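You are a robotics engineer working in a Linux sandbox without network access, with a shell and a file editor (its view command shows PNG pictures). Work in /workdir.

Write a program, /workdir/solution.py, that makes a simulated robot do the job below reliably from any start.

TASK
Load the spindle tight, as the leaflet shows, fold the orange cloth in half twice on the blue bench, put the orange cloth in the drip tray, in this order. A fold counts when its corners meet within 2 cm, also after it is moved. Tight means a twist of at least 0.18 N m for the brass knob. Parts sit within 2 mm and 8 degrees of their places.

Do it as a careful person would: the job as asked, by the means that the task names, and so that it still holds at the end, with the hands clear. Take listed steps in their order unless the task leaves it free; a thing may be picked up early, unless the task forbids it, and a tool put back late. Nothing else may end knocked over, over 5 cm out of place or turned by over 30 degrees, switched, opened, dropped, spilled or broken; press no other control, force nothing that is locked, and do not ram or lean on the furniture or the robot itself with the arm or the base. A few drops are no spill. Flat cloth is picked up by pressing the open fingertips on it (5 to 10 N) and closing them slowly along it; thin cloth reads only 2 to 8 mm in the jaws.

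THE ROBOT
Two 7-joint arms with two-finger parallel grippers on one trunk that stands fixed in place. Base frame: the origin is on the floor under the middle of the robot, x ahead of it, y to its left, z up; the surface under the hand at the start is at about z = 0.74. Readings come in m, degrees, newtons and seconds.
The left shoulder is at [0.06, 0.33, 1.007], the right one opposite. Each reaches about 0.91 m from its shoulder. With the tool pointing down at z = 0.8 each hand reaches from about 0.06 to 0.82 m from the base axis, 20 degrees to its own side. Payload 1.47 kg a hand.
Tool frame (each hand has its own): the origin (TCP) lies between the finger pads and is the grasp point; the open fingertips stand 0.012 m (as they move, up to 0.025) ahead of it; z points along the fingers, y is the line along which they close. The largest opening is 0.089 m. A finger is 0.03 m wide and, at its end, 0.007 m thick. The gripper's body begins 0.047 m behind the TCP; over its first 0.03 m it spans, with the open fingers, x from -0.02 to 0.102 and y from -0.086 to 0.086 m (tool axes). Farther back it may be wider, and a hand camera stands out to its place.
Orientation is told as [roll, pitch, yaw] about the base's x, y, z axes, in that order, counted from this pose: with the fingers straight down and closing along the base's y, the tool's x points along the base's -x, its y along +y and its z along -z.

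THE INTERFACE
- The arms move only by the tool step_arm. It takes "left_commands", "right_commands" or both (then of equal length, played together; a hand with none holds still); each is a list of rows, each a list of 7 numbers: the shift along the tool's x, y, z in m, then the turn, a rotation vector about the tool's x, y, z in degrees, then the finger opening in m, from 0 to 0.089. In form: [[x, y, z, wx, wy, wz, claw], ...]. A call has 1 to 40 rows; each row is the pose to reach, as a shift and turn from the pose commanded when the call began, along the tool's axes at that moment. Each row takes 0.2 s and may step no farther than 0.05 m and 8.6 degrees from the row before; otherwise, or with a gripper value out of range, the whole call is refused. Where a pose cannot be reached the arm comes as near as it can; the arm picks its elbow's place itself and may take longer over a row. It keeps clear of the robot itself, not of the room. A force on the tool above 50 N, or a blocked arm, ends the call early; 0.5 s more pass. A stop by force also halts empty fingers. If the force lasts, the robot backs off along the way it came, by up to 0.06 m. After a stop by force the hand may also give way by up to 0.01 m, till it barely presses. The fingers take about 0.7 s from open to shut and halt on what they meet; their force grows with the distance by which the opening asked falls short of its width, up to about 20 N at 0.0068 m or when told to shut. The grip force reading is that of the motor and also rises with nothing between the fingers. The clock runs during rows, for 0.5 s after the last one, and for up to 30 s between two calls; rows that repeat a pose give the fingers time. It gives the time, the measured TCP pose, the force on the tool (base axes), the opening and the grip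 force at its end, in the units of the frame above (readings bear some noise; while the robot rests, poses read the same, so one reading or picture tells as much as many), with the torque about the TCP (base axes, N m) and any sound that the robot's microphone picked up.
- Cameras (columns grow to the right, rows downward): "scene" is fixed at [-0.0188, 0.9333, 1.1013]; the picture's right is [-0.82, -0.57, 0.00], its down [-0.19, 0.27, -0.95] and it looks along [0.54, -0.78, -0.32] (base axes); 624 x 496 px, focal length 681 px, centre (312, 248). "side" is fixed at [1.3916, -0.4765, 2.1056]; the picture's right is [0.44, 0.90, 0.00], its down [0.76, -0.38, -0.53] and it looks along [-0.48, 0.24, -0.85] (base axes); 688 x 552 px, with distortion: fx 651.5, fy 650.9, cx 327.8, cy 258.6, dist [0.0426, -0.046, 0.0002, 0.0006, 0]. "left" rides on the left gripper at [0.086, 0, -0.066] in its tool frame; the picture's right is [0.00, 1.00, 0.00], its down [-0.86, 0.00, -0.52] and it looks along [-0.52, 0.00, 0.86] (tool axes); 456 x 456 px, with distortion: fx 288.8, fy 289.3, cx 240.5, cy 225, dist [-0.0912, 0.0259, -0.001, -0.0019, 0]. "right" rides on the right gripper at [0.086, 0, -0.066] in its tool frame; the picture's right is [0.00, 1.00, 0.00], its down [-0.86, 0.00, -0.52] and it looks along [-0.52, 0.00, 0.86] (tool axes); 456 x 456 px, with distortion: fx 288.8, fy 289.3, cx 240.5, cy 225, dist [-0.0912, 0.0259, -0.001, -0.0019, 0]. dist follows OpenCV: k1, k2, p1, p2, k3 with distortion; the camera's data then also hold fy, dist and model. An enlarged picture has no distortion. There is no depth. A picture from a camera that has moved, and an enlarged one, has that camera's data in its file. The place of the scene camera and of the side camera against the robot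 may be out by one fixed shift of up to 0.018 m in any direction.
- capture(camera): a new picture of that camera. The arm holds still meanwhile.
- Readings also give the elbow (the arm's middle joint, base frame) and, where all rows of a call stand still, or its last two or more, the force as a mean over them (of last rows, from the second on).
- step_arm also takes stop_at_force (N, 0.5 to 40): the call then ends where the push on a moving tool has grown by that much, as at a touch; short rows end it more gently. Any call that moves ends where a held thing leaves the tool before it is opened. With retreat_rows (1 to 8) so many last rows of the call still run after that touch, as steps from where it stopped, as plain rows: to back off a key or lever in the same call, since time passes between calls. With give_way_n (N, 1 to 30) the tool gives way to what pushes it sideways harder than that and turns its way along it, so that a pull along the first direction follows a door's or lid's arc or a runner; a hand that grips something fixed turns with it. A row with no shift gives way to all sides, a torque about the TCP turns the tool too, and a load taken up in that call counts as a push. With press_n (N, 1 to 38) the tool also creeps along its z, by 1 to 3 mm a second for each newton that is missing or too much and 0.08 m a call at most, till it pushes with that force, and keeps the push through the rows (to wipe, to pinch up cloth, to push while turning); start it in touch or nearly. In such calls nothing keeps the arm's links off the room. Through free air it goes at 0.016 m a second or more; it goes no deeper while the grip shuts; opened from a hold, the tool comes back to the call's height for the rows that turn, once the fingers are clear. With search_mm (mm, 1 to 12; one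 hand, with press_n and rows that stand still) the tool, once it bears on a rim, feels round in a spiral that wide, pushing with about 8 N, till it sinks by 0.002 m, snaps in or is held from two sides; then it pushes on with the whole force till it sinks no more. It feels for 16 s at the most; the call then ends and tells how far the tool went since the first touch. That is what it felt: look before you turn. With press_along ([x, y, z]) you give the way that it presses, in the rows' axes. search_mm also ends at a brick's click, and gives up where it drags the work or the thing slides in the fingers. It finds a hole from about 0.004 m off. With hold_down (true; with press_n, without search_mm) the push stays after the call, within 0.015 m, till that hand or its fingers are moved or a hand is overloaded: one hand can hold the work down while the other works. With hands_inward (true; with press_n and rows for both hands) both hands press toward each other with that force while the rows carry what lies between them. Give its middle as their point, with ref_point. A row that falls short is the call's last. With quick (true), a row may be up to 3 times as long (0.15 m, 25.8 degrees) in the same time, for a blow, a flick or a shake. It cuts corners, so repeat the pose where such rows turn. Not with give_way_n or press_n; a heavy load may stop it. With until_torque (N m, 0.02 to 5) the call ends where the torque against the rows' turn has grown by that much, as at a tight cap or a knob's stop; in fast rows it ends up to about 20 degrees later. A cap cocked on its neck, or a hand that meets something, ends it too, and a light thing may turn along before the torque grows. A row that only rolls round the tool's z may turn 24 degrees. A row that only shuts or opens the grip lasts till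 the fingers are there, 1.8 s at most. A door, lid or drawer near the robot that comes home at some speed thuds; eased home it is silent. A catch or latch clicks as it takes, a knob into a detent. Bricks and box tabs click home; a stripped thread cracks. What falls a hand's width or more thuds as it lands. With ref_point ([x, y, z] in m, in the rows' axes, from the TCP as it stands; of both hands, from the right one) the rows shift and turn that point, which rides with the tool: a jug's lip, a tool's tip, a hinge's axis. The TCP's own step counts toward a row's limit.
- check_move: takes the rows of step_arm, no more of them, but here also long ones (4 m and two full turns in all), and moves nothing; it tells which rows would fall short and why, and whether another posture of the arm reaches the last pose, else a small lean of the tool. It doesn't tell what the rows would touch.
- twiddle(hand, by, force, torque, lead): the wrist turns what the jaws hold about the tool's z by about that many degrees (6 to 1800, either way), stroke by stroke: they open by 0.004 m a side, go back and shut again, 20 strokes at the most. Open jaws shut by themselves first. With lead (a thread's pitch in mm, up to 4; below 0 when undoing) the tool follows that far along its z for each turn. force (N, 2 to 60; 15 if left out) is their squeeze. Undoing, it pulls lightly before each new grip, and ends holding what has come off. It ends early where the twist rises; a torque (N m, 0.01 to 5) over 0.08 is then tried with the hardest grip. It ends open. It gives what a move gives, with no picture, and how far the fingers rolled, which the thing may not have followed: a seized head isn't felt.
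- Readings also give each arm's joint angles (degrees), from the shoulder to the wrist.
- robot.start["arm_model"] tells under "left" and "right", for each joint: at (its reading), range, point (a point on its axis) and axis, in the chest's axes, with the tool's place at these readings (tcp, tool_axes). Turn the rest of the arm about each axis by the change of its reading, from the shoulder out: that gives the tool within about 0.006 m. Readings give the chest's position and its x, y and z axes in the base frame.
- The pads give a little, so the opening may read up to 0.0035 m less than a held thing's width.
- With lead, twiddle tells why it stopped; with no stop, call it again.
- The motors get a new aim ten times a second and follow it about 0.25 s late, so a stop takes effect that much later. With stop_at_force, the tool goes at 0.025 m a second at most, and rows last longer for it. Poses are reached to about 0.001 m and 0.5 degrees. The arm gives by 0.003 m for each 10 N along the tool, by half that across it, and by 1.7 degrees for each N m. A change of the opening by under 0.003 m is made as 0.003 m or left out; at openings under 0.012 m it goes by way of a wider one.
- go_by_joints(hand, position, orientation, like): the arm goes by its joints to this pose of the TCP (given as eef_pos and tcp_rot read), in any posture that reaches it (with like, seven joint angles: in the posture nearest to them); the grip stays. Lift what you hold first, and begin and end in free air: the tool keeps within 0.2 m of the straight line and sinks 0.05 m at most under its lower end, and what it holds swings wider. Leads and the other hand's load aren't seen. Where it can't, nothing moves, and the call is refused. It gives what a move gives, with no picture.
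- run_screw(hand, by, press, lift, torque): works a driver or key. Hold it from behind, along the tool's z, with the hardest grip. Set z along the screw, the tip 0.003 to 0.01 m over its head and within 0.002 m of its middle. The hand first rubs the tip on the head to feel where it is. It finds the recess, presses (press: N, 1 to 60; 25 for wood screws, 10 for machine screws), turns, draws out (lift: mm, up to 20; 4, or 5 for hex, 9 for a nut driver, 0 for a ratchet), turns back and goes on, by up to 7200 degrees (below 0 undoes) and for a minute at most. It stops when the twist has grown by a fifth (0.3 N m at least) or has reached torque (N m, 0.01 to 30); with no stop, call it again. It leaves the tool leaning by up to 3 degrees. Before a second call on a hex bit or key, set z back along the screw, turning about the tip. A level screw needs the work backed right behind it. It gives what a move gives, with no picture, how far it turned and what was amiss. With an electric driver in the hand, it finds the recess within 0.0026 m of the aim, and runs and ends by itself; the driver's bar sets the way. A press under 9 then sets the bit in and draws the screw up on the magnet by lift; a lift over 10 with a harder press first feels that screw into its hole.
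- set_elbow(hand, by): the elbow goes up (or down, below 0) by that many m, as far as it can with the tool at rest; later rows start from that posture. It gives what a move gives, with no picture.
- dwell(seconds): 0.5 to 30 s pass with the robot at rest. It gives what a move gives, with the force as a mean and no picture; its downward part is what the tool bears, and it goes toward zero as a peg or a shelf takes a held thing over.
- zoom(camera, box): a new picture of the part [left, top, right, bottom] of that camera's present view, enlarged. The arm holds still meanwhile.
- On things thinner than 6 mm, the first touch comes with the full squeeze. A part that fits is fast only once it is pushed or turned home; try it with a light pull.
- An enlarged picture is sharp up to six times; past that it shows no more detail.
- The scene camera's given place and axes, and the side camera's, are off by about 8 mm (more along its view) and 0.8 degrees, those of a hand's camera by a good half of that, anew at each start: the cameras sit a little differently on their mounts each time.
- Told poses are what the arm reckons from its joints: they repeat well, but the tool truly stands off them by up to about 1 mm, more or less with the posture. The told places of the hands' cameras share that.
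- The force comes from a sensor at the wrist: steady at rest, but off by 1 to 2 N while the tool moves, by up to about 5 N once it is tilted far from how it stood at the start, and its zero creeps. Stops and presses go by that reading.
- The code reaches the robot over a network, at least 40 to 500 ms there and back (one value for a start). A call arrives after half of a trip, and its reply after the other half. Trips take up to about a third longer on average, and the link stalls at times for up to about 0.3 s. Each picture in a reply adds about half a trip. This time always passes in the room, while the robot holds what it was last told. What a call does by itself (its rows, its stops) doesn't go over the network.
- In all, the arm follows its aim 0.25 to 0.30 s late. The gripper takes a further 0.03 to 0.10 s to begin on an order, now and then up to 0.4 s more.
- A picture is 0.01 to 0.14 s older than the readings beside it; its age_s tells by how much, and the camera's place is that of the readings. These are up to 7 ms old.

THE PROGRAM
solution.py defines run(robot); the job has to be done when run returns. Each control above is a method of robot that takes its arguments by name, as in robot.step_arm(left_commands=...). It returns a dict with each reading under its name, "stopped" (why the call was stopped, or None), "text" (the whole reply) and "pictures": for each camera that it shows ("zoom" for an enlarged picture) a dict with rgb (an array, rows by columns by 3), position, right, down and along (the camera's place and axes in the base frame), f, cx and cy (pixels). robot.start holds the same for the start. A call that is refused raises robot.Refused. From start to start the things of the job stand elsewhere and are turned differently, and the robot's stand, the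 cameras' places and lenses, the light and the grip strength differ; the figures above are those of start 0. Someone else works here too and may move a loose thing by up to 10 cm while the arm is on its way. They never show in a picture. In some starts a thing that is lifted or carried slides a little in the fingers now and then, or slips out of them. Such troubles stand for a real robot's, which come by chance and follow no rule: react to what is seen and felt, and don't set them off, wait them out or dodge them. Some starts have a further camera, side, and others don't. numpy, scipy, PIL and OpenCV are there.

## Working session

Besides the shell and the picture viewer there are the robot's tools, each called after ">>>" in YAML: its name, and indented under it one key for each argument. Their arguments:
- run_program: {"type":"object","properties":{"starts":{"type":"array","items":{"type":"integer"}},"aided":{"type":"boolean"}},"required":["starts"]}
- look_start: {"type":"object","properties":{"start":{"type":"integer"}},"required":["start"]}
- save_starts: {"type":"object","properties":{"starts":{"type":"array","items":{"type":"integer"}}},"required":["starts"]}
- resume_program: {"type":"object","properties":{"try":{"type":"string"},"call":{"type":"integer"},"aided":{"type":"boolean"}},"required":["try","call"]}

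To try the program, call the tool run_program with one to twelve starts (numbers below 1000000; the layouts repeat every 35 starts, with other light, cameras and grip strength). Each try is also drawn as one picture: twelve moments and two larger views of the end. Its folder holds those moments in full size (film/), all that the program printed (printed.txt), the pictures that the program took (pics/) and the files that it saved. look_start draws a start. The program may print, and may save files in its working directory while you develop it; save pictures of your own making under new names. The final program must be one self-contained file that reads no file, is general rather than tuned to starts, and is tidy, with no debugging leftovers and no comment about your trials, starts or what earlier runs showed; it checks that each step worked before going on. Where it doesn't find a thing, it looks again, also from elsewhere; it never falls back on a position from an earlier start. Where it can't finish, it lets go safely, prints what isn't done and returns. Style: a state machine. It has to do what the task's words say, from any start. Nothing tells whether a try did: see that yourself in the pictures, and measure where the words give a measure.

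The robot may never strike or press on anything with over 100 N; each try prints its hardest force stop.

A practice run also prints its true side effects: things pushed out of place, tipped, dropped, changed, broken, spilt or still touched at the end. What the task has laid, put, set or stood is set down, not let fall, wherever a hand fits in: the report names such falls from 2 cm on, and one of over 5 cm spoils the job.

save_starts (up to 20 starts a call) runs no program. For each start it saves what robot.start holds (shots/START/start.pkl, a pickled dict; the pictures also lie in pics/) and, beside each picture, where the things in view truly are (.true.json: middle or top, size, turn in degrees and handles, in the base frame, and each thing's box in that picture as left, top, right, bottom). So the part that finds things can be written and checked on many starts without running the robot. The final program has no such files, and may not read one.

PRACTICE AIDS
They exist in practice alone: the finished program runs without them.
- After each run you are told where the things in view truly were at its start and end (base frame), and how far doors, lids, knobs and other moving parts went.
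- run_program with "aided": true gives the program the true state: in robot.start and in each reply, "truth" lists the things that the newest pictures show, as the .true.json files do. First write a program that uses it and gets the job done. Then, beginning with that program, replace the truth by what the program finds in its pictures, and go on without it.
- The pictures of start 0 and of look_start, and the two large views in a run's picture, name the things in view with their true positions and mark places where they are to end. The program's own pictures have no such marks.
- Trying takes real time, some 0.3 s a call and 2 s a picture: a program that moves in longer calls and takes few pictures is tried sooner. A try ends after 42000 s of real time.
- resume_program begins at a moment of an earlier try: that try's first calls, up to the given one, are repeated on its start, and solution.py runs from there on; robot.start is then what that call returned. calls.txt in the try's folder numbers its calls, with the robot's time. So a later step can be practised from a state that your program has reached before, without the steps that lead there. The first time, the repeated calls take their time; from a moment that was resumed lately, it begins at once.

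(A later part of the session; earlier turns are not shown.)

```bash
cd /workdir; cat runs/054_start28/dbg.txt | cut -c1-220
```

```text
[2] recover 275.2
[8] survey 281.8
seen 2 views 1 missing [] maxerr 2 [('knob', array([0.258, 0.232]), array([-0.75, -0.52,  0.41]), 65)]
[14] fetch 287.5
  spot err 16 knob [-1.6, -1.4]
[22] put_down 297.6
[26] recover 305.5
[32] survey 312.0
seen 2 views 1 missing [] maxerr 2 [('knob', array([0.317, 0.104]), array([-0.75, -0.52,  0.41]), 65)]
[38] fetch 319.1
[47] put_down 332.0
[51] recover 340.0
[57] survey 347.0
seen 1 views 1 missing [] maxerr 2 
[61] fetch 350.6
[70] hold_base 363.4
[79] start_knob 382.7
[93] screw_down 406.2
  twiddle 1000 0.1 1000.0  0
  twiddle 1000 0.1 613.0 rose to the torque asked for 16
  twiddle 120 0.21 1.0 rose to the torque asked for 85
  twiddle 120 0.3 16.0 rose to the torque asked for 74
knob top -0.0005
[112] inspect_cloth 572.6
cloth [ 0.424 -0.095] yaw 5 size [298.9, 293.8] own [[-148, 144], [-146, -144], [152, -143], [146, 140]] near 288 far 415
[114] fold_once 576.3
pinch [0.0023, 0.0023]
[131] inspect_cloth 616.6
cloth [ 0.451 -0.094] yaw 6 size [150.1, 299.0] own [[69, 151], [71, -146], [74, -146], [73, 144]] near 8 far 298
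[133] fold_again 618.8
plan ['left', 'right'] 0.0 6
pinch [0.0037, 0.0048]
[151] inspect_cloth 661.4
cloth [ 0.446 -0.068] yaw 7 size [152.3, 151.9] own [[75, 74], [68, 71], [71, 63], [72, 71]] near 9 far 13
[153] stow 666.0
tray [ 0.463 -0.42 ] -34.5 err [2.4, -2.3] 0
pinch [0.0048]
[168] inspect_tray 696.7
cloth [ 0.461 -0.425] yaw -31 size [147.9, 147.6] own [[74, 74], [69, 72], [71, 64], [70, 69]] near 7 far 10
tray [ 0.461 -0.419] -34.5 err [-0.1, -0.6] 0
in tray 0.0839
PRINT The spindle is loaded tight and the folded cloth lies in the drip tray.
seats [] spot errs [1.4, 2.1] time 699.3 pics 33
```

```bash
cd /workdir; ./bld a_core b_view c_vision d_job z_dev; time ./mall
```

```text
0 0p l 0.0 6 OK;|1 0p l 0.0 6 OK;|2 0p l 0.0 6 OK;|3 0p l 0.0 6 OK;|4 0p l 0.0 6 OK;|5 0p l 0.0 6 OK;|6 0p l 0.0 6 OK;|7 0p l 0.0 6 OK;|8 0p l 0.0 6 OK;|9 0p l 0.0 6 OK;|10 0p l 0.0 6 OK;|11 0p l 0.0 6 OK;|12 0p l 0.0 6 OK;|13 0p l 0.0 6 OK;|14 0p l 0.0 6 OK;|15 0p l 0.0 6 OK;|16 0p l 0.0 6 OK;|17 0p l 0.0 6 OK;|18 0p l 0.0 6 OK;|19 0p l 0.0 6 OK;|20 0p l 0.0 6 OK;|21 0p l 0.0 6 OK;|22 0p l 0.0 6 OK;|23 0p l 0.0 6 OK;|24 0p l 0.0 6 OK;|25 1p l 0.0 6 OK;|26 0p l 0.0 6 OK;|27 0p l 0.0 6 OK;|28 1p l 0.0 6 OK;|29 0p l 0.0 6 OK;|30 0p l 0.0 6 OK;|31 0p l 0.0 6 OK;|32 0p l 0.0 6 OK;|33 0p l 0.0 6 OK;|34 0p l 0.0 6 OK;|
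real	2m54.129s
user	5m29.115s
sys	0m6.519s
```

```bash
cd /workdir; ./bld a_core b_view c_vision d_job z_dev; tail -3 solution.py; grep -c "def START" solution.py
```

```text
        note('\n'.join(x for x in traceback.format_exc().split('\n') if x.strip(' ~^'))[-400:])
    note('seats', mm(STATE.get('seats', [])), 'spot errs', mm(np.percentile(STATE.get('errs', [0]), [50, 100])), 'time', job.arms.reply['time_s'], 'pics', len(PICS))
    pickle.dump(PICS, open('log.pkl', 'wb'))
0
```

>>> run_program:
  starts: [52,53,54,55,57,58,59,61,64,66,67,68]
  aided: true

```text
start 52: the program ran to its end; ended at 611 s after 283 calls; force stops 0; side effects: none; picture: runs/055_start52/film.png
truly, at the start (base frame, m): dipping spindle middle [0.519, 0.294, 0.795], turned -88.0 degrees; white spacer middle [0.462, 0.075, 0.747], turned -61.0 degrees; large stator middle [0.433, 0.187, 0.75], turned 111.0 degrees; white spacer middle [0.454, 0.12, 0.747], turned -148.0 degrees; medium stator middle [0.579, 0.168, 0.748], turned 136.0 degrees; white spacer middle [0.569, 0.079, 0.747], turned 19.0 degrees; small stator middle [0.368, 0.433, 0.747], turned -110.0 degrees; brass knob middle [0.64, 0.362, 0.751], turned 78.0 degrees; orange cloth middle [0.551, -0.1, 0.741], its own corners [[0.393, 0.035, 0.741], [0.412, -0.254, 0.741], [0.709, -0.234, 0.741], [0.688, 0.049, 0.741]], 100% lying open; blue bench top [0.65, -0.1, 0.74], turned -90.0 degrees; drip tray top [0.479, -0.386, 0.744], turned -85.0 degrees; drip tray middle [0.479, -0.386, 0.75], turned -85.0 degrees
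truly, at the end (base frame, m): dipping spindle middle [0.52, 0.303, 0.795], turned -80.0 degrees; white spacer middle [0.52, 0.303, 0.82], turned -58.0 degrees; large stator middle [0.52, 0.303, 0.772], turned 113.0 degrees; white spacer middle [0.52, 0.303, 0.755], turned -141.0 degrees; medium stator middle [0.52, 0.303, 0.804], turned 131.0 degrees; white spacer middle [0.52, 0.303, 0.789], turned 27.0 degrees; small stator middle [0.52, 0.303, 0.834], turned -111.0 degrees; brass knob middle [0.52, 0.303, 0.853], turned -8.0 degrees; orange cloth middle [0.486, -0.387, 0.747], its own corners [[0.55, -0.309, 0.748], [0.546, -0.31, 0.747], [0.549, -0.318, 0.745], [0.547, -0.313, 0.75]], 26% lying open; blue bench top [0.65, -0.1, 0.74], turned -90.0 degrees; drip tray top [0.479, -0.386, 0.744], turned -85.0 degrees; drip tray middle [0.479, -0.386, 0.75], turned -85.0 degrees

start 53: the program ran to its end; ended at 702 s after 302 calls; force stops 0; side effects: none; picture: runs/055_start53/film.png
truly, at the start (base frame, m): dipping spindle middle [0.496, 0.229, 0.795], turned 59.0 degrees; white spacer middle [0.349, 0.231, 0.747], turned -87.0 degrees; large stator middle [0.433, 0.122, 0.75], turned -112.0 degrees; white spacer middle [0.351, 0.068, 0.747], turned 97.0 degrees; medium stator middle [0.545, 0.413, 0.748], turned -78.0 degrees; white spacer middle [0.648, 0.271, 0.747], turned -43.0 degrees; small stator middle [0.544, 0.072, 0.747], turned -79.0 degrees; brass knob middle [0.365, 0.288, 0.751], turned -142.0 degrees; orange cloth middle [0.481, -0.127, 0.741], its own corners [[0.371, 0.049, 0.741], [0.302, -0.232, 0.741], [0.591, -0.303, 0.741], [0.656, -0.027, 0.741]], 100% lying open; blue bench top [0.6, -0.1, 0.74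], turned -90.0 degrees; drip tray top [0.492, -0.442, 0.744], turned -74.0 degrees
truly, at the end (base frame, m): dipping spindle middle [0.496, 0.231, 0.795], turned 59.0 degrees; white spacer middle [0.496, 0.232, 0.755], turned -87.0 degrees; large stator middle [0.496, 0.232, 0.772], turned -112.0 degrees; white spacer middle [0.496, 0.231, 0.82], turned 100.0 degrees; medium stator middle [0.496, 0.232, 0.804], turned -77.0 degrees; white spacer middle [0.496, 0.231, 0.789], turned 56.0 degrees; small stator middle [0.496, 0.231, 0.834], turned -80.0 degrees; brass knob middle [0.496, 0.231, 0.853], turned 118.0 degrees; orange cloth middle [0.498, -0.453, 0.747], its own corners [[0.546, -0.364, 0.749], [0.543, -0.366, 0.747], [0.548, -0.373, 0.745], [0.544, -0.369, 0.75]], 26% lying open; blue bench top [0.6, -0.1, 0.74], turned -90.0 degrees; drip tray top [0.492, -0.442, 0.744], turned -74.0 degrees; drip tray middle [0.492, -0.442, 0.75], turned -74.0 degrees

start 54: the program ran to its end; ended at 624 s after 282 calls; force stops 0; side effects: none; picture: runs/055_start54/film.png
truly, at the start (base frame, m): dipping spindle middle [0.552, 0.345, 0.795], turned -31.0 degrees; white spacer middle [0.428, 0.45, 0.747], turned -173.0 degrees; large stator middle [0.554, 0.221, 0.75], turned 4.0 degrees; white spacer middle [0.427, 0.33, 0.747], turned 79.0 degrees; medium stator middle [0.512, 0.141, 0.748], turned 178.0 degrees; white spacer middle [0.399, 0.29, 0.747], turned 179.0 degrees; small stator middle [0.394, 0.194, 0.747], turned -18.0 degrees; brass knob middle [0.389, 0.139, 0.751], turned 68.0 degrees; orange cloth middle [0.556, -0.073, 0.741], its own corners [[0.41, 0.074, 0.741], [0.405, -0.215, 0.741], [0.703, -0.22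, 0.741], [0.704, 0.064, 0.741]], 100% lying open; blue bench top [0.65, -0.05, 0.74], turned -90.0 degrees; drip tray top [0.508, -0.403, 0.744], turned -87.0 degrees; drip tray middle [0.508, -0.403, 0.75], turned -87.0 degrees; leaflet middle [0.844, 0.235, 0.873], turned -99.0 degrees
truly, at the end (base frame, m): dipping spindle middle [0.556, 0.344, 0.795], turned -21.0 degrees; white spacer middle [0.556, 0.344, 0.82], turned -178.0 degrees; large stator middle [0.556, 0.345, 0.772], turned 8.0 degrees; white spacer middle [0.556, 0.345, 0.755], turned 87.0 degrees; medium stator middle [0.556, 0.345, 0.804], turned -180.0 degrees; white spacer middle [0.556, 0.345, 0.789], turned -172.0 degrees; small stator middle [0.556, 0.345, 0.834], turned -19.0 degrees; brass knob middle [0.556, 0.344, 0.853], turned 34.0 degrees; orange cloth middle [0.507, -0.411, 0.748], its own corners [[0.575, -0.336, 0.748], [0.57, -0.336, 0.747], [0.573, -0.342, 0.745], [0.572, -0.339, 0.75]], 26% lying open; blue bench top [0.65, -0.05, 0.74], turned -90.0 degrees; drip tray top [0.508, -0.403, 0.744], turned -87.0 degrees; drip tray middle [0.508, -0.403, 0.75], turned -87.0 degrees

start 55: the program ran to its end; ended at 767 s after 394 calls; force stops 0; side effects: none; picture: runs/055_start55/film.png
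truly, at the start (base frame, m): dipping spindle middle [0.682, 0.153, 0.795], turned -80.0 degrees; white spacer middle [0.337, 0.172, 0.747], turned -120.0 degrees; large stator middle [0.591, 0.235, 0.75], turned 23.0 degrees; white spacer middle [0.541, 0.46, 0.747], turned 130.0 degrees; medium stator middle [0.485, 0.159, 0.748], turned -96.0 degrees; white spacer middle [0.401, 0.308, 0.747], turned 27.0 degrees; small stator middle [0.488, 0.284, 0.747], turned 22.0 degrees; brass knob middle [0.417, 0.426, 0.751], turned -52.0 degrees; orange cloth middle [0.504, -0.062, 0.741], its own corners [[0.331, 0.053, 0.741], [0.385, -0.231, 0.741], [0.677, -0.177, 0.741], [0.622, 0.102, 0.741]], 100% lying open; blue bench top [0.65, -0.05, 0.74], turned -90.0 degrees; drip tray top [0.613, -0.353, 0.744], turned -77.0 degrees; drip tray middle [0.613, -0.353, 0.75], turned -77.0 degrees
truly, at the end (base frame, m): dipping spindle middle [0.683, 0.153, 0.795], turned -79.0 degrees; white spacer middle [0.683, 0.153, 0.82], turned -119.0 degrees; large stator middle [0.683, 0.154, 0.772], turned 131.0 degrees; white spacer middle [0.683, 0.154, 0.789], turned 131.0 degrees; medium stator middle [0.683, 0.153, 0.804], turned -95.0 degrees; white spacer middle [0.683, 0.153, 0.755], turned 125.0 degrees; small stator middle [0.683, 0.153, 0.834], turned -92.0 degrees; brass knob middle [0.683, 0.153, 0.853], turned -176.0 degrees; orange cloth middle [0.611, -0.353, 0.747], its own corners [[0.662, -0.267, 0.748], [0.658, -0.268, 0.746], [0.663, -0.275, 0.745], [0.661, -0.271, 0.75]], 26% lying open; blue bench top [0.65, -0.05, 0.74], turned -90.0 degrees; drip tray top [0.613, -0.353, 0.744], turned -77.0 degrees; drip tray middle [0.613, -0.353, 0.75], turned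 -77.0 degrees

start 57: the program ran to its end; ended at 644 s after 354 calls; force stops 0; side effects: none; picture: runs/055_start57/film.png
truly, at the start (base frame, m): dipping spindle middle [0.547, 0.163, 0.795], turned 127.0 degrees; white spacer middle [0.293, 0.134, 0.747], turned 157.0 degrees; large stator middle [0.435, 0.251, 0.75], turned 37.0 degrees; white spacer middle [0.311, 0.342, 0.747], turned -157.0 degrees; medium stator middle [0.41, 0.432, 0.748], turned -137.0 degrees; white spacer middle [0.296, 0.297, 0.747], turned 125.0 degrees; small stator middle [0.343, 0.286, 0.747], turned -171.0 degrees; brass knob middle [0.601, 0.269, 0.751], turned 178.0 degrees; orange cloth middle [0.42, -0.075, 0.741], its own corners [[0.244, 0.035, 0.741], [0.305, -0.247, 0.741], [0.596, -0.184, 0.741], [0.533, 0.092, 0.741]], 100% lying open; blue bench top [0.55, -0.05, 0.74], turned -90.0 degrees; drip tray top [0.478, -0.426, 0.744], turned -107.0 degrees; drip tray middle [0.478, -0.426, 0.75], turned -107.0 degrees
truly, at the end (base frame, m): dipping spindle middle [0.552, 0.163, 0.795], turned 127.0 degrees; white spacer middle [0.552, 0.163, 0.755], turned -104.0 degrees; large stator middle [0.552, 0.163, 0.772], turned 34.0 degrees; white spacer middle [0.552, 0.163, 0.82], turned -160.0 degrees; medium stator middle [0.552, 0.163, 0.804], turned -143.0 degrees; white spacer middle [0.552, 0.163, 0.789], turned 120.0 degrees; small stator middle [0.552, 0.163, 0.834], turned -176.0 degrees; brass knob middle [0.552, 0.163, 0.853], turned 110.0 degrees; orange cloth middle [0.476, -0.429, 0.748], its own corners [[0.565, -0.382, 0.748], [0.561, -0.381, 0.747], [0.561, -0.387, 0.745], [0.562, -0.384, 0.75]], 27% lying open; blue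 bench top [0.55, -0.05, 0.74], turned -90.0 degrees; drip tray top [0.478, -0.426, 0.744], turned -107.0 degrees; drip tray middle [0.478, -0.426, 0.75], turned -107.0 degrees

start 58: the program ran to its end; ended at 666 s after 360 calls; force stops 0; side effects: none; picture: runs/055_start58/film.png
truly, at the start (base frame, m): dipping spindle middle [0.645, 0.112, 0.795], turned 99.0 degrees; white spacer middle [0.386, 0.349, 0.747], turned 74.0 degrees; large stator middle [0.577, 0.354, 0.75], turned 148.0 degrees; white spacer middle [0.498, 0.267, 0.747], turned 19.0 degrees; medium stator middle [0.423, 0.247, 0.748], turned -44.0 degrees; white spacer middle [0.669, 0.215, 0.747], turned -99.0 degrees; small stator middle [0.563, 0.24, 0.747], turned 79.0 degrees; brass knob middle [0.47, 0.158, 0.751], turned 51.0 degrees; orange cloth middle [0.584, -0.124, 0.741], its own corners [[0.427, 0.012, 0.741], [0.444, -0.277, 0.741], [0.741, -0.259, 0.741], [0.722, 0.024, 0.741]], 100% lying open; blue bench top [0.7, -0.1, 0.74], turned -90.0 degrees; drip tray top [0.632, -0.451, 0.744], turned -78.0 degrees
truly, at the end (base frame, m): dipping spindle middle [0.657, 0.113, 0.795], turned 103.0 degrees; white spacer middle [0.657, 0.113, 0.82], turned 78.0 degrees; large stator middle [0.657, 0.112, 0.772], turned 141.0 degrees; white spacer middle [0.657, 0.113, 0.789], turned 25.0 degrees; medium stator middle [0.657, 0.113, 0.804], turned -42.0 degrees; white spacer middle [0.657, 0.113, 0.755], turned -33.0 degrees; small stator middle [0.657, 0.113, 0.834], turned 80.0 degrees; brass knob middle [0.657, 0.113, 0.853], turned 124.0 degrees; orange cloth middle [0.639, -0.456, 0.747], its own corners [[0.696, -0.372, 0.748], [0.692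, -0.374, 0.747], [0.694, -0.38, 0.745], [0.694, -0.377, 0.75]], 27% lying open; blue bench top [0.7, -0.1, 0.74], turned -90.0 degrees; drip tray top [0.632, -0.451, 0.744], turned -78.0 degrees; drip tray middle [0.632, -0.451, 0.75], turned -78.0 degrees

start 59: the program ran to its end; ended at 683 s after 314 calls; force stops 0; side effects: none; picture: runs/055_start59/film.png
truly, at the start (base frame, m): dipping spindle middle [0.473, 0.109, 0.795], turned -118.0 degrees; white spacer middle [0.291, 0.091, 0.747], turned -8.0 degrees; large stator middle [0.664, 0.128, 0.75], turned -68.0 degrees; white spacer middle [0.317, 0.217, 0.747], turned -147.0 degrees; medium stator middle [0.448, 0.332, 0.748], turned -47.0 degrees; white spacer middle [0.345, 0.254, 0.747], turned -73.0 degrees; small stator middle [0.379, 0.08, 0.747], turned 151.0 degrees; brass knob middle [0.514, 0.189, 0.751], turned -75.0 degrees; orange cloth middle [0.464, -0.135, 0.741], its own corners [[0.326, 0.02, 0.741], [0.306, -0.268, 0.741], [0.603, -0.29, 0.741], [0.619, -0.006, 0.741]], 100% lying open; blue bench top [0.6, -0.1, 0.74], turned -90.0 degrees; drip tray top [0.523, -0.498, 0.744], turned -100.0 degrees
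truly, at the end (base frame, m): dipping spindle middle [0.474, 0.117, 0.795], turned -114.0 degrees; white spacer middle [0.474, 0.117, 0.755], turned -6.0 degrees; large stator middle [0.474, 0.117, 0.772], turned 43.0 degrees; white spacer middle [0.474, 0.117, 0.789], turned -146.0 degrees; medium stator middle [0.474, 0.116, 0.804], turned -45.0 degrees; white spacer middle [0.474, 0.117, 0.82], turned -73.0 degrees; small stator middle [0.474, 0.117, 0.834], turned 149.0 degrees; brass knob middle [0.474, 0.117, 0.853], turned -104.0 degrees; orange cloth middle [0.527, -0.504, 0.747], its own corners [[0.606, -0.442, 0.748], [0.602, -0.442, 0.746], [0.604, -0.449, 0.745], [0.602, -0.445, 0.75]], 26% lying open; blue bench top [0.6, -0.1, 0.74], turned -90.0 degrees; drip tray top [0.523, -0.498, 0.744], turned -100.0 degrees; drip tray middle [0.523, -0.498, 0.75], turned -100.0 degrees

start 61: the program ran to its end; ended at 716 s after 369 calls; force stops 0; side effects: none; picture: runs/055_start61/film.png
truly, at the start (base frame, m): dipping spindle middle [0.593, 0.109, 0.795], turned -146.0 degrees; white spacer middle [0.559, 0.201, 0.747], turned 96.0 degrees; large stator middle [0.471, 0.25, 0.75], turned -134.0 degrees; white spacer middle [0.48, 0.145, 0.747], turned -62.0 degrees; medium stator middle [0.63, 0.276, 0.748], turned -77.0 degrees; white spacer middle [0.401, 0.242, 0.747], turned 39.0 degrees; small stator middle [0.402, 0.151, 0.747], turned 98.0 degrees; brass knob middle [0.351, 0.421, 0.751], turned -159.0 degrees; orange cloth middle [0.502, -0.145, 0.741], its own corners [[0.347, -0.007, 0.741], [0.36, -0.296, 0.741], [0.658, -0.282, 0.741], [0.641, 0.001, 0.741]], 100% lying open; blue bench top [0.6, -0.1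, 0.74], turned -90.0 degrees; drip tray top [0.414, -0.419, 0.744], turned -97.0 degrees; drip tray middle [0.414, -0.419, 0.75], turned -97.0 degrees; leaflet middle [0.798, 0.203, 0.873], turned -84.0 degrees
truly, at the end (base frame, m): dipping spindle middle [0.6, 0.11, 0.795], turned -147.0 degrees; white spacer middle [0.601, 0.11, 0.755], turned 94.0 degrees; large stator middle [0.601, 0.11, 0.772], turned -135.0 degrees; white spacer middle [0.601, 0.11, 0.789], turned -62.0 degrees; medium stator middle [0.6, 0.11, 0.804], turned -76.0 degrees; white spacer middle [0.601, 0.11, 0.82], turned 39.0 degrees; small stator middle [0.601, 0.11, 0.834], turned 31.0 degrees; brass knob middle [0.6, 0.11, 0.853], turned -42.0 degrees; orange cloth middle [0.415, -0.419, 0.748], its own corners [[0.49, -0.353, 0.747], [0.488, -0.354, 0.746], [0.494, -0.365, 0.745], [0.489, -0.361, 0.75]], 26% lying open; blue bench top [0.6, -0.1, 0.74], turned -90.0 degrees; drip tray top [0.414, -0.419, 0.744], turned -97.0 degrees; drip tray middle [0.414, -0.419, 0.75], turned -97.0 degrees

start 64: the program ran to its end; ended at 655 s after 285 calls; force stops 0; side effects: none; picture: runs/055_start64/film.png
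truly, at the start (base frame, m): dipping spindle middle [0.425, 0.301, 0.795], turned -131.0 degrees; white spacer middle [0.368, 0.214, 0.747], turned -71.0 degrees; large stator middle [0.633, 0.319, 0.75], turned 9.0 degrees; white spacer middle [0.33, 0.409, 0.747], turned 98.0 degrees; medium stator middle [0.537, 0.315, 0.748], turned 119.0 degrees; white spacer middle [0.431, 0.553, 0.747], turned -127.0 degrees; small stator middle [0.324, 0.322, 0.747], turned 92.0 degrees; brass knob middle [0.521, 0.22, 0.751], turned -66.0 degrees; orange cloth middle [0.511, -0.01, 0.741], its own corners [[0.336, 0.101, 0.741], [0.395, -0.182, 0.741], [0.687, -0.121, 0.741], [0.625, 0.156, 0.741]], 100% lying open; blue bench top [0.6, 0.0, 0.74], turned -90.0 degrees; drip tray top [0.518, -0.343, 0.744], turned -53.0 degrees; leaflet middle [0.816, 0.305, 0.873], turned -92.0 degrees
truly, at the end (base frame, m): dipping spindle middle [0.427, 0.302, 0.795], turned -132.0 degrees; white spacer middle [0.427, 0.303, 0.755], turned -72.0 degrees; large stator middle [0.427, 0.303, 0.772], turned 10.0 degrees; white spacer middle [0.427, 0.302, 0.789], turned 93.0 degrees; medium stator middle [0.427, 0.302, 0.804], turned 119.0 degrees; white spacer middle [0.427, 0.302, 0.82], turned -124.0 degrees; small stator middle [0.427, 0.302, 0.834], turned 91.0 degrees; brass knob middle [0.427, 0.302, 0.853], turned -134.0 degrees; orange cloth middle [0.526, -0.344, 0.747], its own corners [[0.54, -0.245, 0.748], [0.538, -0.246, 0.746], [0.546, -0.251, 0.745], [0.539, -0.25, 0.75]], 26% lying open; blue bench top [0.6, 0.0, 0.74], turned -90.0 degrees; drip tray top [0.518, -0.343, 0.744], turned -53.0 degrees; drip tray middle [0.518, -0.343, 0.75], turned -53.0 degrees

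start 66: the program ran to its end; ended at 668 s after 330 calls; force stops 0; side effects: none; picture: runs/055_start66/film.png
truly, at the start (base frame, m): dipping spindle middle [0.373, 0.436, 0.795], turned 19.0 degrees; white spacer middle [0.583, 0.432, 0.747], turned 55.0 degrees; large stator middle [0.527, 0.159, 0.75], turned -33.0 degrees; white spacer middle [0.526, 0.266, 0.747], turned 124.0 degrees; medium stator middle [0.519, 0.377, 0.748], turned -105.0 degrees; white spacer middle [0.676, 0.102, 0.747], turned -177.0 degrees; small stator middle [0.466, 0.265, 0.747], turned 48.0 degrees; brass knob middle [0.58, 0.311, 0.751], turned 109.0 degrees; orange cloth middle [0.56, -0.088, 0.741], its own corners [[0.388, 0.027, 0.741], [0.44, -0.257, 0.741], [0.733, -0.203, 0.741], [0.679, 0.075, 0.741]], 100% lying open; blue bench top [0.65, -0.05, 0.74], turned -90.0 degrees; drip tray top [0.509, -0.399, 0.744], turned -64.0 degrees; drip tray middle [0.509, -0.399, 0.75], turned -64.0 degrees
truly, at the end (base frame, m): dipping spindle middle [0.375, 0.439, 0.795], turned 19.0 degrees; white spacer middle [0.375, 0.439, 0.755], turned 55.0 degrees; large stator middle [0.375, 0.439, 0.772], turned 119.0 degrees; white spacer middle [0.375, 0.438, 0.789], turned 134.0 degrees; medium stator middle [0.375, 0.438, 0.804], turned -106.0 degrees; white spacer middle [0.375, 0.438, 0.82], turned -76.0 degrees; small stator middle [0.375, 0.438, 0.834], turned 47.0 degrees; brass knob middle [0.375, 0.439, 0.853], turned 63.0 degrees; orange cloth middle [0.507, -0.401, 0.747], its own corners [[0.54, -0.306, 0.748], [0.538, -0.307, 0.746], [0.546, -0.315, 0.745], [0.539, -0.311, 0.75]], 27% lying open; blue bench top [0.65, -0.05, 0.74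], turned -90.0 degrees; drip tray top [0.509, -0.399, 0.744], turned -64.0 degrees; drip tray middle [0.509, -0.399, 0.75], turned -64.0 degrees

start 67: the program ran to its end; ended at 770 s after 537 calls; force stops 0; side effects: dip spacer on the floor; picture: runs/055_start67/film.png
truly, at the start (base frame, m): dipping spindle middle [0.373, 0.216, 0.795], turned 7.0 degrees; white spacer middle [0.304, 0.118, 0.747], turned -155.0 degrees; large stator middle [0.526, 0.44, 0.75], turned -35.0 degrees; white spacer middle [0.288, 0.338, 0.747], turned 34.0 degrees; medium stator middle [0.284, 0.259, 0.748], turned -158.0 degrees; white spacer middle [0.568, 0.188, 0.747], turned -165.0 degrees; small stator middle [0.451, 0.44, 0.747], turned 159.0 degrees; brass knob middle [0.438, 0.366, 0.751], turned 122.0 degrees; orange cloth middle [0.464, -0.065, 0.741], its own corners [[0.33, 0.093, 0.741], [0.302, -0.194, 0.741], [0.598, -0.223, 0.741], [0.623, 0.06, 0.741]], 100% lying open; blue bench top [0.55, -0.05, 0.74], turned -90.0 degrees; drip tray top [0.406, -0.406, 0.744], turned -108.0 degrees
truly, at the end (base frame, m): dipping spindle middle [0.382, 0.207, 0.795], turned 14.0 degrees; white spacer middle [0.382, 0.207, 0.755], turned -150.0 degrees; large stator middle [0.382, 0.207, 0.772], turned 40.0 degrees; white spacer middle [0.382, 0.207, 0.789], turned 39.0 degrees; medium stator middle [0.382, 0.207, 0.804], turned -151.0 degrees; white spacer middle [1.346, 0.783, 0.009], turned -5.0 degrees; small stator middle [0.451, 0.44, 0.747], turned 159.0 degrees; brass knob middle [0.438, 0.366, 0.751], turned 122.0 degrees; orange cloth middle [0.464, -0.065, 0.741], its own corners [[0.33, 0.093, 0.741], [0.302, -0.194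, 0.741], [0.598, -0.223, 0.741], [0.623, 0.06, 0.741]], 100% lying open; blue bench top [0.55, -0.05, 0.74], turned -90.0 degrees; drip tray top [0.406, -0.406, 0.744], turned -108.0 degrees; drip tray middle [0.406, -0.406, 0.75], turned -108.0 degrees; leaflet middle [0.75, 0.203, 0.873], turned -82.0 degrees

start 68: the program ran to its end; ended at 687 s after 363 calls; force stops 0; side effects: none; picture: runs/055_start68/film.png
truly, at the start (base frame, m): dipping spindle middle [0.535, 0.353, 0.795], turned 107.0 degrees; white spacer middle [0.399, 0.38, 0.747], turned 149.0 degrees; large stator middle [0.541, 0.251, 0.75], turned 124.0 degrees; white spacer middle [0.258, 0.32, 0.747], turned -22.0 degrees; medium stator middle [0.312, 0.308, 0.748], turned -92.0 degrees; white spacer middle [0.563, 0.179, 0.747], turned -107.0 degrees; small stator middle [0.31, 0.148, 0.747], turned 68.0 degrees; brass knob middle [0.372, 0.291, 0.751], turned 34.0 degrees; orange cloth middle [0.443, -0.077, 0.741], its own corners [[0.295, 0.069, 0.741], [0.293, -0.22, 0.741], [0.591, -0.222, 0.741], [0.59, 0.062, 0.741]], 98% lying open; blue bench top [0.55, -0.05, 0.74], turned -90.0 degrees; drip tray top [0.387, -0.427, 0.744], turned -94.0 degrees; leaflet middle [0.73, 0.255, 0.873], turned -93.0 degrees
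truly, at the end (base frame, m): dipping spindle middle [0.538, 0.362, 0.795], turned 105.0 degrees; white spacer middle [0.538, 0.363, 0.789], turned 150.0 degrees; large stator middle [0.538, 0.363, 0.772], turned 122.0 degrees; white spacer middle [0.538, 0.363, 0.82], turned -20.0 degrees; medium stator middle [0.538, 0.363, 0.804], turned -90.0 degrees; white spacer middle [0.538, 0.363, 0.755], turned -10.0 degrees; small stator middle [0.538, 0.363, 0.834], turned 69.0 degrees; brass knob middle [0.538, 0.362, 0.853], turned -9.0 degrees; orange cloth middle [0.391, -0.424, 0.747], its own corners [[0.465, -0.356, 0.748], [0.463, -0.355, 0.747], [0.466, -0.366, 0.745], [0.463, -0.361, 0.75]], 27% lying open; blue bench top [0.55, -0.05, 0.74], turned -90.0 degrees; drip tray top [0.387, -0.427, 0.744], turned -94.0 degrees; drip tray middle [0.387, -0.427, 0.75], turned -94.0 degrees
```

```bash
cd /workdir; ./l3 055 60 | cut -c1-1500
```

```text
## 52
0wake 2v 7 e 5 |14calib 2v 7 e 2 |47fetch 56threa 66fetch 76threa 86fetch 96threa 106fetch 116threa search 125 'the left tool went since the first touch: -0.0006, 0.0002, -0.0006'|129fetch 139threa 148fetch 157threa search 166 'the left tool went since the first touch: 0.0006, -0.0002, -0.0001'|170fetch spot err 175 knob -0.3, -2.0|180hold_ 189start 204screw knob top 0.0|224inspe cloth 0.549 -0.101 yaw 3 size 298.9, 294.3 own -148, 144, -145, -145, 152, -142, 147, 142 near 290 far 415|226fold_ pinch 0.0024, 0.0027|244inspe cloth 0.475 -0.106 yaw 3 size 150.8, 299.9 own 69, 152, 72, -146, 74, -146, 71, 145 near 8 far 299|246fold_ plan 'left', 'right' 0.0 6|pinch 0.0054, 0.0051|264inspe cloth 0.474 -0.08 yaw 3 size 152.3, 152.8 own 75, 75, 70, 72, 71, 63, 73, 71 near 8 far 13|266stow tray 0.482 -0.382 4.5 err 3.0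, 3.7 0|pinch 0.0048|281inspe cloth 0.488 -0.385 yaw 4 size 152.9, 151.2 own 68, 71, 64, 71, 66, 62, 65, 67 near 7 far 10|tray 0.482 -0.382 4.5 err 3.0, 3.7 0|in tray 0.0821|PRINT The spindle is loaded tight and the folded cloth lies in the drip tray.|
## 53
0wake 2v 7 e 6 |14calib 2v 7 e 1 |47fetch 57threa 67fetch 77threa 87fetch PRINT fetch: the fingers missed the spacer|2v 5 e 1 |111fetch 121threa 131fetch 140threa 149fetch 159threa ! 168 row 4 left hand: it sank and bears again, or is held from two sides| search 168 'the left tool went since the first touch: -0.0002, -0.0009, -0.0353', 'row 4 left hand: it sank and bears again, or is held from two sides|172fetch 182threa 192fetch 202hold_ 211start 226screw knob top -0.0004| ! 240 row 4 right hand: the held thing left the tool|244inspe cloth 0.481 -0.127 yaw -14 size 299.4, 293.8 own -150, 143, -147, -147, 151, -143, 145, 140 near 289 far 415|246fold_ pinch 0.0025, 0.0025|263inspe cloth 0.468 -0.123 yaw -14 size 150.1, 298.8 own 68, 151, 71, -147, 72, -147, 71, 143 near 8 far 298|265fold_ plan 'left', 'right' 0.0 6|pinch 0.0036, 0.0053|283inspe cloth 0.473 -0.097 yaw -12 size 150.4, 152.6 own 76, 71, 70, 68, 72, 59, 73, 68 near 10 far 13|285stow tray 0.493 -0.45 16.5 err 1.3, -8.1 0|pinch 0.0059|300inspe cloth 0.497 -0.463 yaw 16 size 151.6, 152.0 own 75, 81, 71, 80, 74, 72, 71, 77 near 8 far 10|tray 0.493 -0.45 16.5 err 1.3, -8.1 0|in tray 0.0891|PRINT The spindle is loaded tight and the folded cloth lies in the drip tray.|
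## 54
0wake 2v 7 e 8 |14calib 2v 7 e 2 |47fetch 57threa 67fetch 76threa search 85 |89fetch 99threa 109fetch 118threa search 127 'the left tool went since the first touch: 0.0006, 0.0, -0.0002'|131fetch 140threa search 147 'the left tool went since the first touch: 0.0, -0.0001, -0.001'|151fetch 159threa ! 168 row 4 left hand: it sank and bears again, or is held from two sides| search 168 'the left tool went since the first touch: -0.0004, -0.0002, -0.0211', 'row 4 left hand: it sank and bears again, or is held from two sides|172fetch 182hold_ 190start 203screw knob top 0.0002|223inspe cloth 0.557 -0.075 yaw -1 size 299.3, 293.7 own -151, 145, -149, -144, 149, -141, 143, 143 near 289 far 415|225fold_ pinch 0.0025, 0.0025|243inspe cloth 0.484 -0.071 yaw 0 size 149.5, 299.8 own 67, 152, 70, -146, 72, -146, 68, 145 near 7 far 298|245fold_ plan 'left', 'right' 0.0 6|pinch 0.0036, 0.0056|263inspe cloth 0.483 -0.046 yaw 0 size 151.5, 151.5 own 71, 76, 65, 73, 67, 65, 68, 72 near 8 far 12|265stow tray 0.505 -0.405 3.0 err -2.8, -1.7 0|pinch 0.0053|280inspe cloth 0.501 -0.415 yaw 3 size 147.1, 146.2 own 77, 76, 72, 76, 75, 70, 74, 73 near 6 far 7|tray 0.505 -0.405 3.0 err -2.8, -1.7 0|in tray 0.0838|PRINT The spindle is loaded tight and the folded cloth lies in the drip tray.|
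## 55
0wake 2v 7 e 4 |14calib 2v 7 e 2 |47fetch 56threa 66fetch ! 75 row 4 left hand: the held thing left the tool|PRINT lift_off: row 4 left hand: the held thing left the tool|2v 6 e 2 |92fetch 102threa 113fetch 122threa 132fetch 142threa 153fetch 163threa 172fetch 182threa ! 183 row 4 left hand: the held thing left the tool| sound 183 heard: thud|PRINT thread: row 4 left hand: the held thing left the tool|2v 2 e 1 |196fetch ! 206 row 7 left hand: the held thing left the tool|PRINT lift_off: row 7 left hand: the held thing left the tool|2v 2 e 1 |219fetch 230threa ! 240 row 4 left hand: it sank and bears again, or is held from two sides| search 240 'the left tool went since the first touch: -0.0006, -0.0018, -0.0113', 'row 4 left hand: it sank and bears again, or is held from two sides|244fetch 254hold_ REFUSED go_by_joints it found no way there; nothing moved|PRINT hold_base: go_by_joints was refused|1v 0 e 1 |264put_d 1v 1 e 2 |278fetch 289hold_ 299start spot err 302 spindle 1.9, 0.8|312screw knob top 0.001|332inspe cloth 0.506 -0.063 yaw 10 size 300.9, 294.8 own -153, 143, -147, -146, 150, -141, 142, 143 near 289 far 415|334fold_ pinch 0.0025, 0.0025|352inspe cloth 0.466 -0.066 yaw 13 size 150.6, 299.6 own 68, 152, 69, -147, 71, -146, 68, 145 near 8 far 298|354fold_ plan 'left', 'right' 0.0 6|pinch 0.0035, 0.0055|372inspe cloth 0.46 -0.04 yaw 15 size 151.0, 153.9 own 73, 73, 67, 70, 71, 60, 71, 69 near 10 far 13|374stow tray 0.61 -0.35 13.5 err -3.2, 2.6 0|tray 0.61 -0.35 12.0 
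## 57
0wake 2v 7 e 3 |14calib PRINT calibrate: the large stator is not where it was|2v 7 e 3 |47calib 2v 7 e 2 |80fetch 90threa 101fetch 111threa 121fetch 130threa 140fetch 150threa ! 158 row 4 left hand: it sank and bears again, or is held from two sides| search 158 'the left tool went since the first touch: -0.0009, 0.0006, -0.0427', 'row 4 left hand: it sank and bears again, or is held from two sides| spot err 162 spindle 1.3, -1.8|162fetch 172threa 182fetch 191threa spot err 201 spindle 1.3, -2.2|201fetch 210hold_ PRINT hold_base: the right hand missed the foot of the spindle|1v 0 e 1 |228put_d 1v 1 e 2 |242fetch 251hold_ 261start 276screw knob top -0.0001|297inspe cloth 0.422 -0.076 yaw 12 size 299.5, 294.2 own -151, 145, -149, -144, 149, -141, 143, 142 near 289 far 415|299fold_ pinch 0.0024, 0.0024|316inspe cloth 0.45 -0.069 yaw 12 size 150.8, 298.8 own 68, 152, 69, -146, 72, -145, 69, 145 near 7 far 298|318fold_ plan 'left', 'right' 0.0 6|pinch 0.0037, 0.0054|335inspe cloth 0.443 -0.045 yaw 14 size 151.5, 153.6 own 75, 73, 68, 69, 70, 63, 71, 70 near 7 far 12|337stow tray 0.476 -0.425 -18.0 err -1.7, 1.1 -1|pinch 0.0054|352inspe cloth 0.473 -0.428 yaw -17 size 149.2, 148.8 own 75, 71, 71, 70, 73, 65, 73, 68 near 6 far 7|tray 0.476 -0.425 -18.0 err -1.7, 1.1 -1|in tray 0.0795|PRINT The spindle is loaded tight and the folded cloth lies in the drip tray.|
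## 58
0wake 1v 7 e 6 |12calib PRINT calibrate: the medium stator is not where it was|1v 7 e 4 |43calib 1v 7 e 3 |74fetch 84threa PRINT thread: an arm fell short| ! 93 row 9 left hand: the held thing left the tool| sound 93 heard: thud|PRINT survey: row 9 left hand: the held thing left the tool|1v 7 e 3 |109fetch 119threa held err 0.6, 0.7, 0.5 178| search 128 |132fetch 141threa 151fetch 161threa ! 170 row 4 left hand: it sank and bears again, or is held from two sides| search 170 'the left tool went since the first touch: -0.0004, 0.0001, -0.0666', 'row 4 left hand: it sank and bears again, or is held from two sides|174fetch 184threa ! 193 row 4 left hand: it sank and bears again, or is held from two sides| search 193 'the left tool went since the first touch: -0.0016, 0.0004, -0.0524', 'row 4 left hand: it sank and bears again, or is held from two sides| spot err 197 spindle 1.8, -1.5|197fetch 207threa spot err 211 spindle 1.4, -2.0| ! 216 row 4 left hand: it sank and bears again, or is held from two sides| search 216 'the left tool went since the first touch: -0.0013, 0.0006, -0.0358', 'row 4 left hand: it sank and bears again, or is held from two sides| spot err 220 spindle 2.2, -0.8|220fetch 230threa spot err 234 spindle 2.0, -0.7| search 239 'the left tool went since the first touch: -0.0002, 0.0007, -0.0002'|243fetch 253hold_ spot err 255 spindle 3.2, -0.0| spot err 258 spindle 2.0, 0.6|261start spot err 265 spindle 1.6, 1.3|276screw knob top -0.0006|297inspe cloth 0.586 -0.1
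## 59
0wake 2v 7 e 10 |14calib 2v 7 e 2 |47fetch 56threa search 65 'the left tool went since the first touch: -0.0008, 0.0003, -0.0701'|69fetch ! 79 row 7 left hand: the held thing left the tool| sound 79 heard: thud|PRINT lift_off: row 7 left hand: the held thing left the tool|2v 6 e 2 |96fetch 106threa 117fetch 127threa 138fetch 148threa 158fetch 167threa spot err 171 spindle -2.5, -0.1| search 176 'the left tool went since the first touch: 0.0005, -0.0002, -0.0006'| spot err 180 spindle -1.2, 1.6|180fetch 190threa 200fetch 211hold_ 219start 234screw knob top -0.0003|255inspe cloth 0.464 -0.133 yaw -5 size 300.4, 294.0 own -152, 140, -145, -149, 152, -143, 142, 141 near 289 far 416|257fold_ pinch 0.003, 0.003|275inspe cloth 0.47 -0.133 yaw -4 size 150.3, 298.3 own 68, 148, 71, -148, 73, -148, 69, 142 near 7 far 297|277fold_ plan 'left', 'right' 0.0 6|pinch 0.0041, 0.0056|295inspe cloth 0.472 -0.105 yaw -3 size 150.4, 153.5 own 73, 71, 68, 68, 71, 59, 71, 68 near 10 far 13|297stow tray 0.527 -0.497 -9.0 err 4.3, 0.8 1|pinch 0.0056|312inspe cloth 0.528 -0.505 yaw -8 size 150.4, 149.5 own 68, 73, 64, 72, 67, 66, 64, 69 near 7 far 8|tray 0.527 -0.497 -9.0 err 4.3, 0.8 1|in tray 0.083|PRINT The spindle is loaded tight and the folded cloth lies in the drip tray.|
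## 61
0wake 2v 7 e 7 |14calib 4v 7 e 2 |51fetch 61threa 71fetch 80threa 91fetch 100threa ! 109 row 4 left hand: it sank and bears again, or is held from two sides| search 109 'the left tool went since the first touch: -0.0001, -0.0003, -0.0657', 'row 4 left hand: it sank and bears again, or is held from two sides|113fetch 123threa ! 131 row 4 left hand: it sank and bears again, or is held from two sides| search 131 'the left tool went since the first touch: 0.0, -0.0003, -0.0514', 'row 4 left hand: it sank and bears again, or is held from two sides|135fetch 145threa ! 154 row 4 left hand: it sank and bears again, or is held from two sides| search 154 'the left tool went since the first touch: -0.001, 0.0005, -0.0355', 'row 4 left hand: it sank and bears again, or is held from two sides|158fetch ! 167 row 4 left hand: the held thing left the tool|PRINT lift_off: row 4 left hand: the held thing left the tool|4v 2 e 2 |184fetch 193threa ! 194 row 11 left hand: the held thing left the tool| sound 194 heard: thud|PRINT thread: row 11 left hand: the held thing left the tool|4v 2 e 2 |211fetch 222threa ! 223 row 10 left hand: the held thing left the tool| sound 223 heard: thud|PRINT thread: row 10 left hand: the held thing left the tool|4v 2 e 2 |240fetch 249threa 258fetch 267hold_ 275start 290screw knob top 0.0008|311inspe cloth 0.503 -0.146 yaw 2 size 299.1, 293.8 own -152, 144, -148, -146, 150, -141, 142, 143 near 289 far 415|313fold_ pinch 0.0022, 0.0022|331inspe cloth 0.468 -0.148 ya
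## 64
0wake 4v 7 e 10 |18calib 2v 7 e 2 |48fetch 57threa 67fetch 77threa 87fetch 95threa search 104 'the left tool went since the first touch: -0.0007, 0.0005, -0.0659'| spot err 108 spindle 1.3, -1.9|108fetch 118threa ! 126 row 4 left hand: it sank and bears again, or is held from two sides| search 126 'the left tool went since the first touch: -0.0003, 0.0003, -0.0519', 'row 4 left hand: it sank and bears again, or is held from two sides|130fetch 140threa ! 149 row 4 left hand: it sank and bears again, or is held from two sides| search 149 'the left tool went since the first touch: -0.0012, 0.0003, -0.0355', 'row 4 left hand: it sank and bears again, or is held from two sides| spot err 153 spindle 0.5, -2.1|153fetch 162threa ! 170 row 4 left hand: it sank and bears again, or is held from two sides| search 170 'the left tool went since the first touch: -0.0003, -0.0008, -0.0208', 'row 4 left hand: it sank and bears again, or is held from two sides|174fetch 183hold_ 192start 207screw knob top 0.0|227inspe cloth 0.513 -0.011 yaw 11 size 299.8, 293.9 own -151, 145, -149, -144, 149, -142, 143, 142 near 289 far 415|229fold_ pinch 0.0023, 0.0023|246inspe cloth 0.47 -0.019 yaw 11 size 150.3, 299.1 own 66, 152, 70, -146, 71, -146, 68, 144 near 8 far 299|248fold_ plan 'left', 'right' 0.0 6|pinch 0.0048, 0.0055|266inspe cloth 0.464 0.007 yaw 12 size 150.3, 153.0 own 71, 74, 68, 72, 71, 62, 69, 70 near 9 far 13|268stow tray 0.521 -0.344 37.5 err 2.8, -0.6 0|pinch 0.0048|283inspe cloth 0.528 
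## 66
0wake 2v 7 e 6 |14calib 2v 7 e 2 |47fetch 56threa 66fetch ! 75 row 6 left hand: the held thing left the tool|PRINT lift_off: row 6 left hand: the held thing left the tool|2v 6 e 2 |92fetch 102threa 113fetch 123threa spot err 133 spindle -1.6, -1.4|133fetch 143threa 152fetch 162threa ! 163 row 13 left hand: the held thing left the tool| sound 163 heard: thud|PRINT thread: row 13 left hand: the held thing left the tool|2v 3 e 2 |177fetch 186threa ! 194 row 4 left hand: it sank and bears again, or is held from two sides| search 194 'the left tool went since the first touch: -0.0009, -0.0016, -0.0358', 'row 4 left hand: it sank and bears again, or is held from two sides|198fetch 208threa ! 217 row 4 left hand: it sank and bears again, or is held from two sides| search 217 'the left tool went since the first touch: -0.0002, -0.0004, -0.0212', 'row 4 left hand: it sank and bears again, or is held from two sides|221fetch 230hold_ spot err 235 spindle 0.9, 1.9|238start ! 245 row 9 right hand: the held thing left the tool|250screw knob top -0.0002|269inspe cloth 0.561 -0.088 yaw 10 size 298.5, 293.8 own -151, 143, -148, -146, 150, -142, 144, 141 near 289 far 415|cloth 0.561 -0.088 yaw 10 size 298.9, 293.6 own -152, 142, -148, -146, 150, -142, 143, 141 near 289 far 415|274fold_ pinch 0.0023, 0.0023|291inspe cloth 0.487 -0.1 yaw 10 size 150.4, 298.8 own 68, 152, 71, -147, 72, -147, 69, 144 near 8 far 298|293fold_ plan 'left', 'right' 0.0 6|pinch 0.0032, 0.0055|311inspe cloth 0.482 -0.07
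## 67
0wake 2v 7 e 5 |14calib 2v 7 e 2 |47fetch 57threa 67fetch ! 77 row 5 left hand: the held thing left the tool|PRINT lift_off: row 5 left hand: the held thing left the tool|2v 6 e 2 |94fetch 103threa search 111 |115fetch 124threa search 132 'the left tool went since the first touch: -0.0011, -0.0001, -0.0662'|136fetch 146threa search 154 'the left tool went since the first touch: 0.0002, 0.0004, -0.0006'|158fetch 166threa ! 167 row 6 left hand: the held thing left the tool| sound 167 heard: thud|PRINT thread: row 6 left hand: the held thing left the tool| sound 168 heard: thud, thud|8v 2 missing 'spacer' e 2 |194feel_ 204fetch PRINT fetch: the spacer is nowhere to be seen|8v 2 missing 'spacer' e 2 |230feel_ 240fetch PRINT fetch: the spacer is nowhere to be seen|8v 2 missing 'spacer' e 2 |267feel_ 277fetch PRINT fetch: the spacer is nowhere to be seen|8v 2 missing 'spacer' e 2 |303feel_ spot err 305 spindle 1.8, -1.0|313fetch PRINT fetch: the spacer is nowhere to be seen|8v 2 missing 'spacer' e 2 |339feel_ 349fetch PRINT fetch: the spacer is nowhere to be seen|8v 2 missing 'spacer' e 2 |375feel_ 385fetch PRINT fetch: the spacer is nowhere to be seen|8v 2 missing 'spacer' e 2 |412feel_ 422fetch PRINT fetch: the spacer is nowhere to be seen|8v 2 missing 'spacer' e 2 |448feel_ 458fetch PRINT fetch: the spacer is nowhere to be seen|8v 2 missing 'spacer' e 2 |484feel_ 494fetch PRINT fetch: the spacer is nowhere to be seen|8v 2 missing 'spacer' e 3 |521feel_ 531fetch PRINT fetch: the 
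## 68
0wake 2v 7 e 9 |14calib 2v 7 e 2 |47fetch spot err 52 spacer 69.7, -9.1|PRINT fetch: the spacer is not where it was|2v 7 e 2 |70fetch 80threa 92fetch 101threa 111fetch 121threa ! 129 row 4 left hand: it sank and bears again, or is held from two sides| search 129 'the left tool went since the first touch: -0.0004, 0.0, -0.0658', 'row 4 left hand: it sank and bears again, or is held from two sides|133fetch 142threa ! 150 row 4 left hand: it sank and bears again, or is held from two sides| search 150 'the left tool went since the first touch: -0.0009, 0.0003, -0.0441', 'row 4 left hand: it sank and bears again, or is held from two sides|154fetch 164threa ! 173 row 4 left hand: it sank and bears again, or is held from two sides| search 173 'the left tool went since the first touch: -0.0031, 0.0004, -0.026', 'row 4 left hand: it sank and bears again, or is held from two sides|177fetch 187threa ! 194 row 4 left hand: it sank and bears again, or is held from two sides| search 194 'the left tool went since the first touch: -0.0008, 0.0007, -0.0142', 'row 4 left hand: it sank and bears again, or is held from two sides|198fetch 206hold_ 215start ! 223 row 2 right hand: the held thing left the tool|PRINT start_knob: row 2 right hand: the held thing left the tool|2v 0 e 2 |239put_d 1v 1 e 2 |253fetch 262hold_ 272start spot err 276 spindle 1.7, 1.4|285screw knob top -0.0002| spot err 304 spindle 0.5, 2.0|304inspe cloth 0.444 -0.077 yaw -1 size 300.5, 294.3 own -152, 142, -147, -147, 151, 
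```

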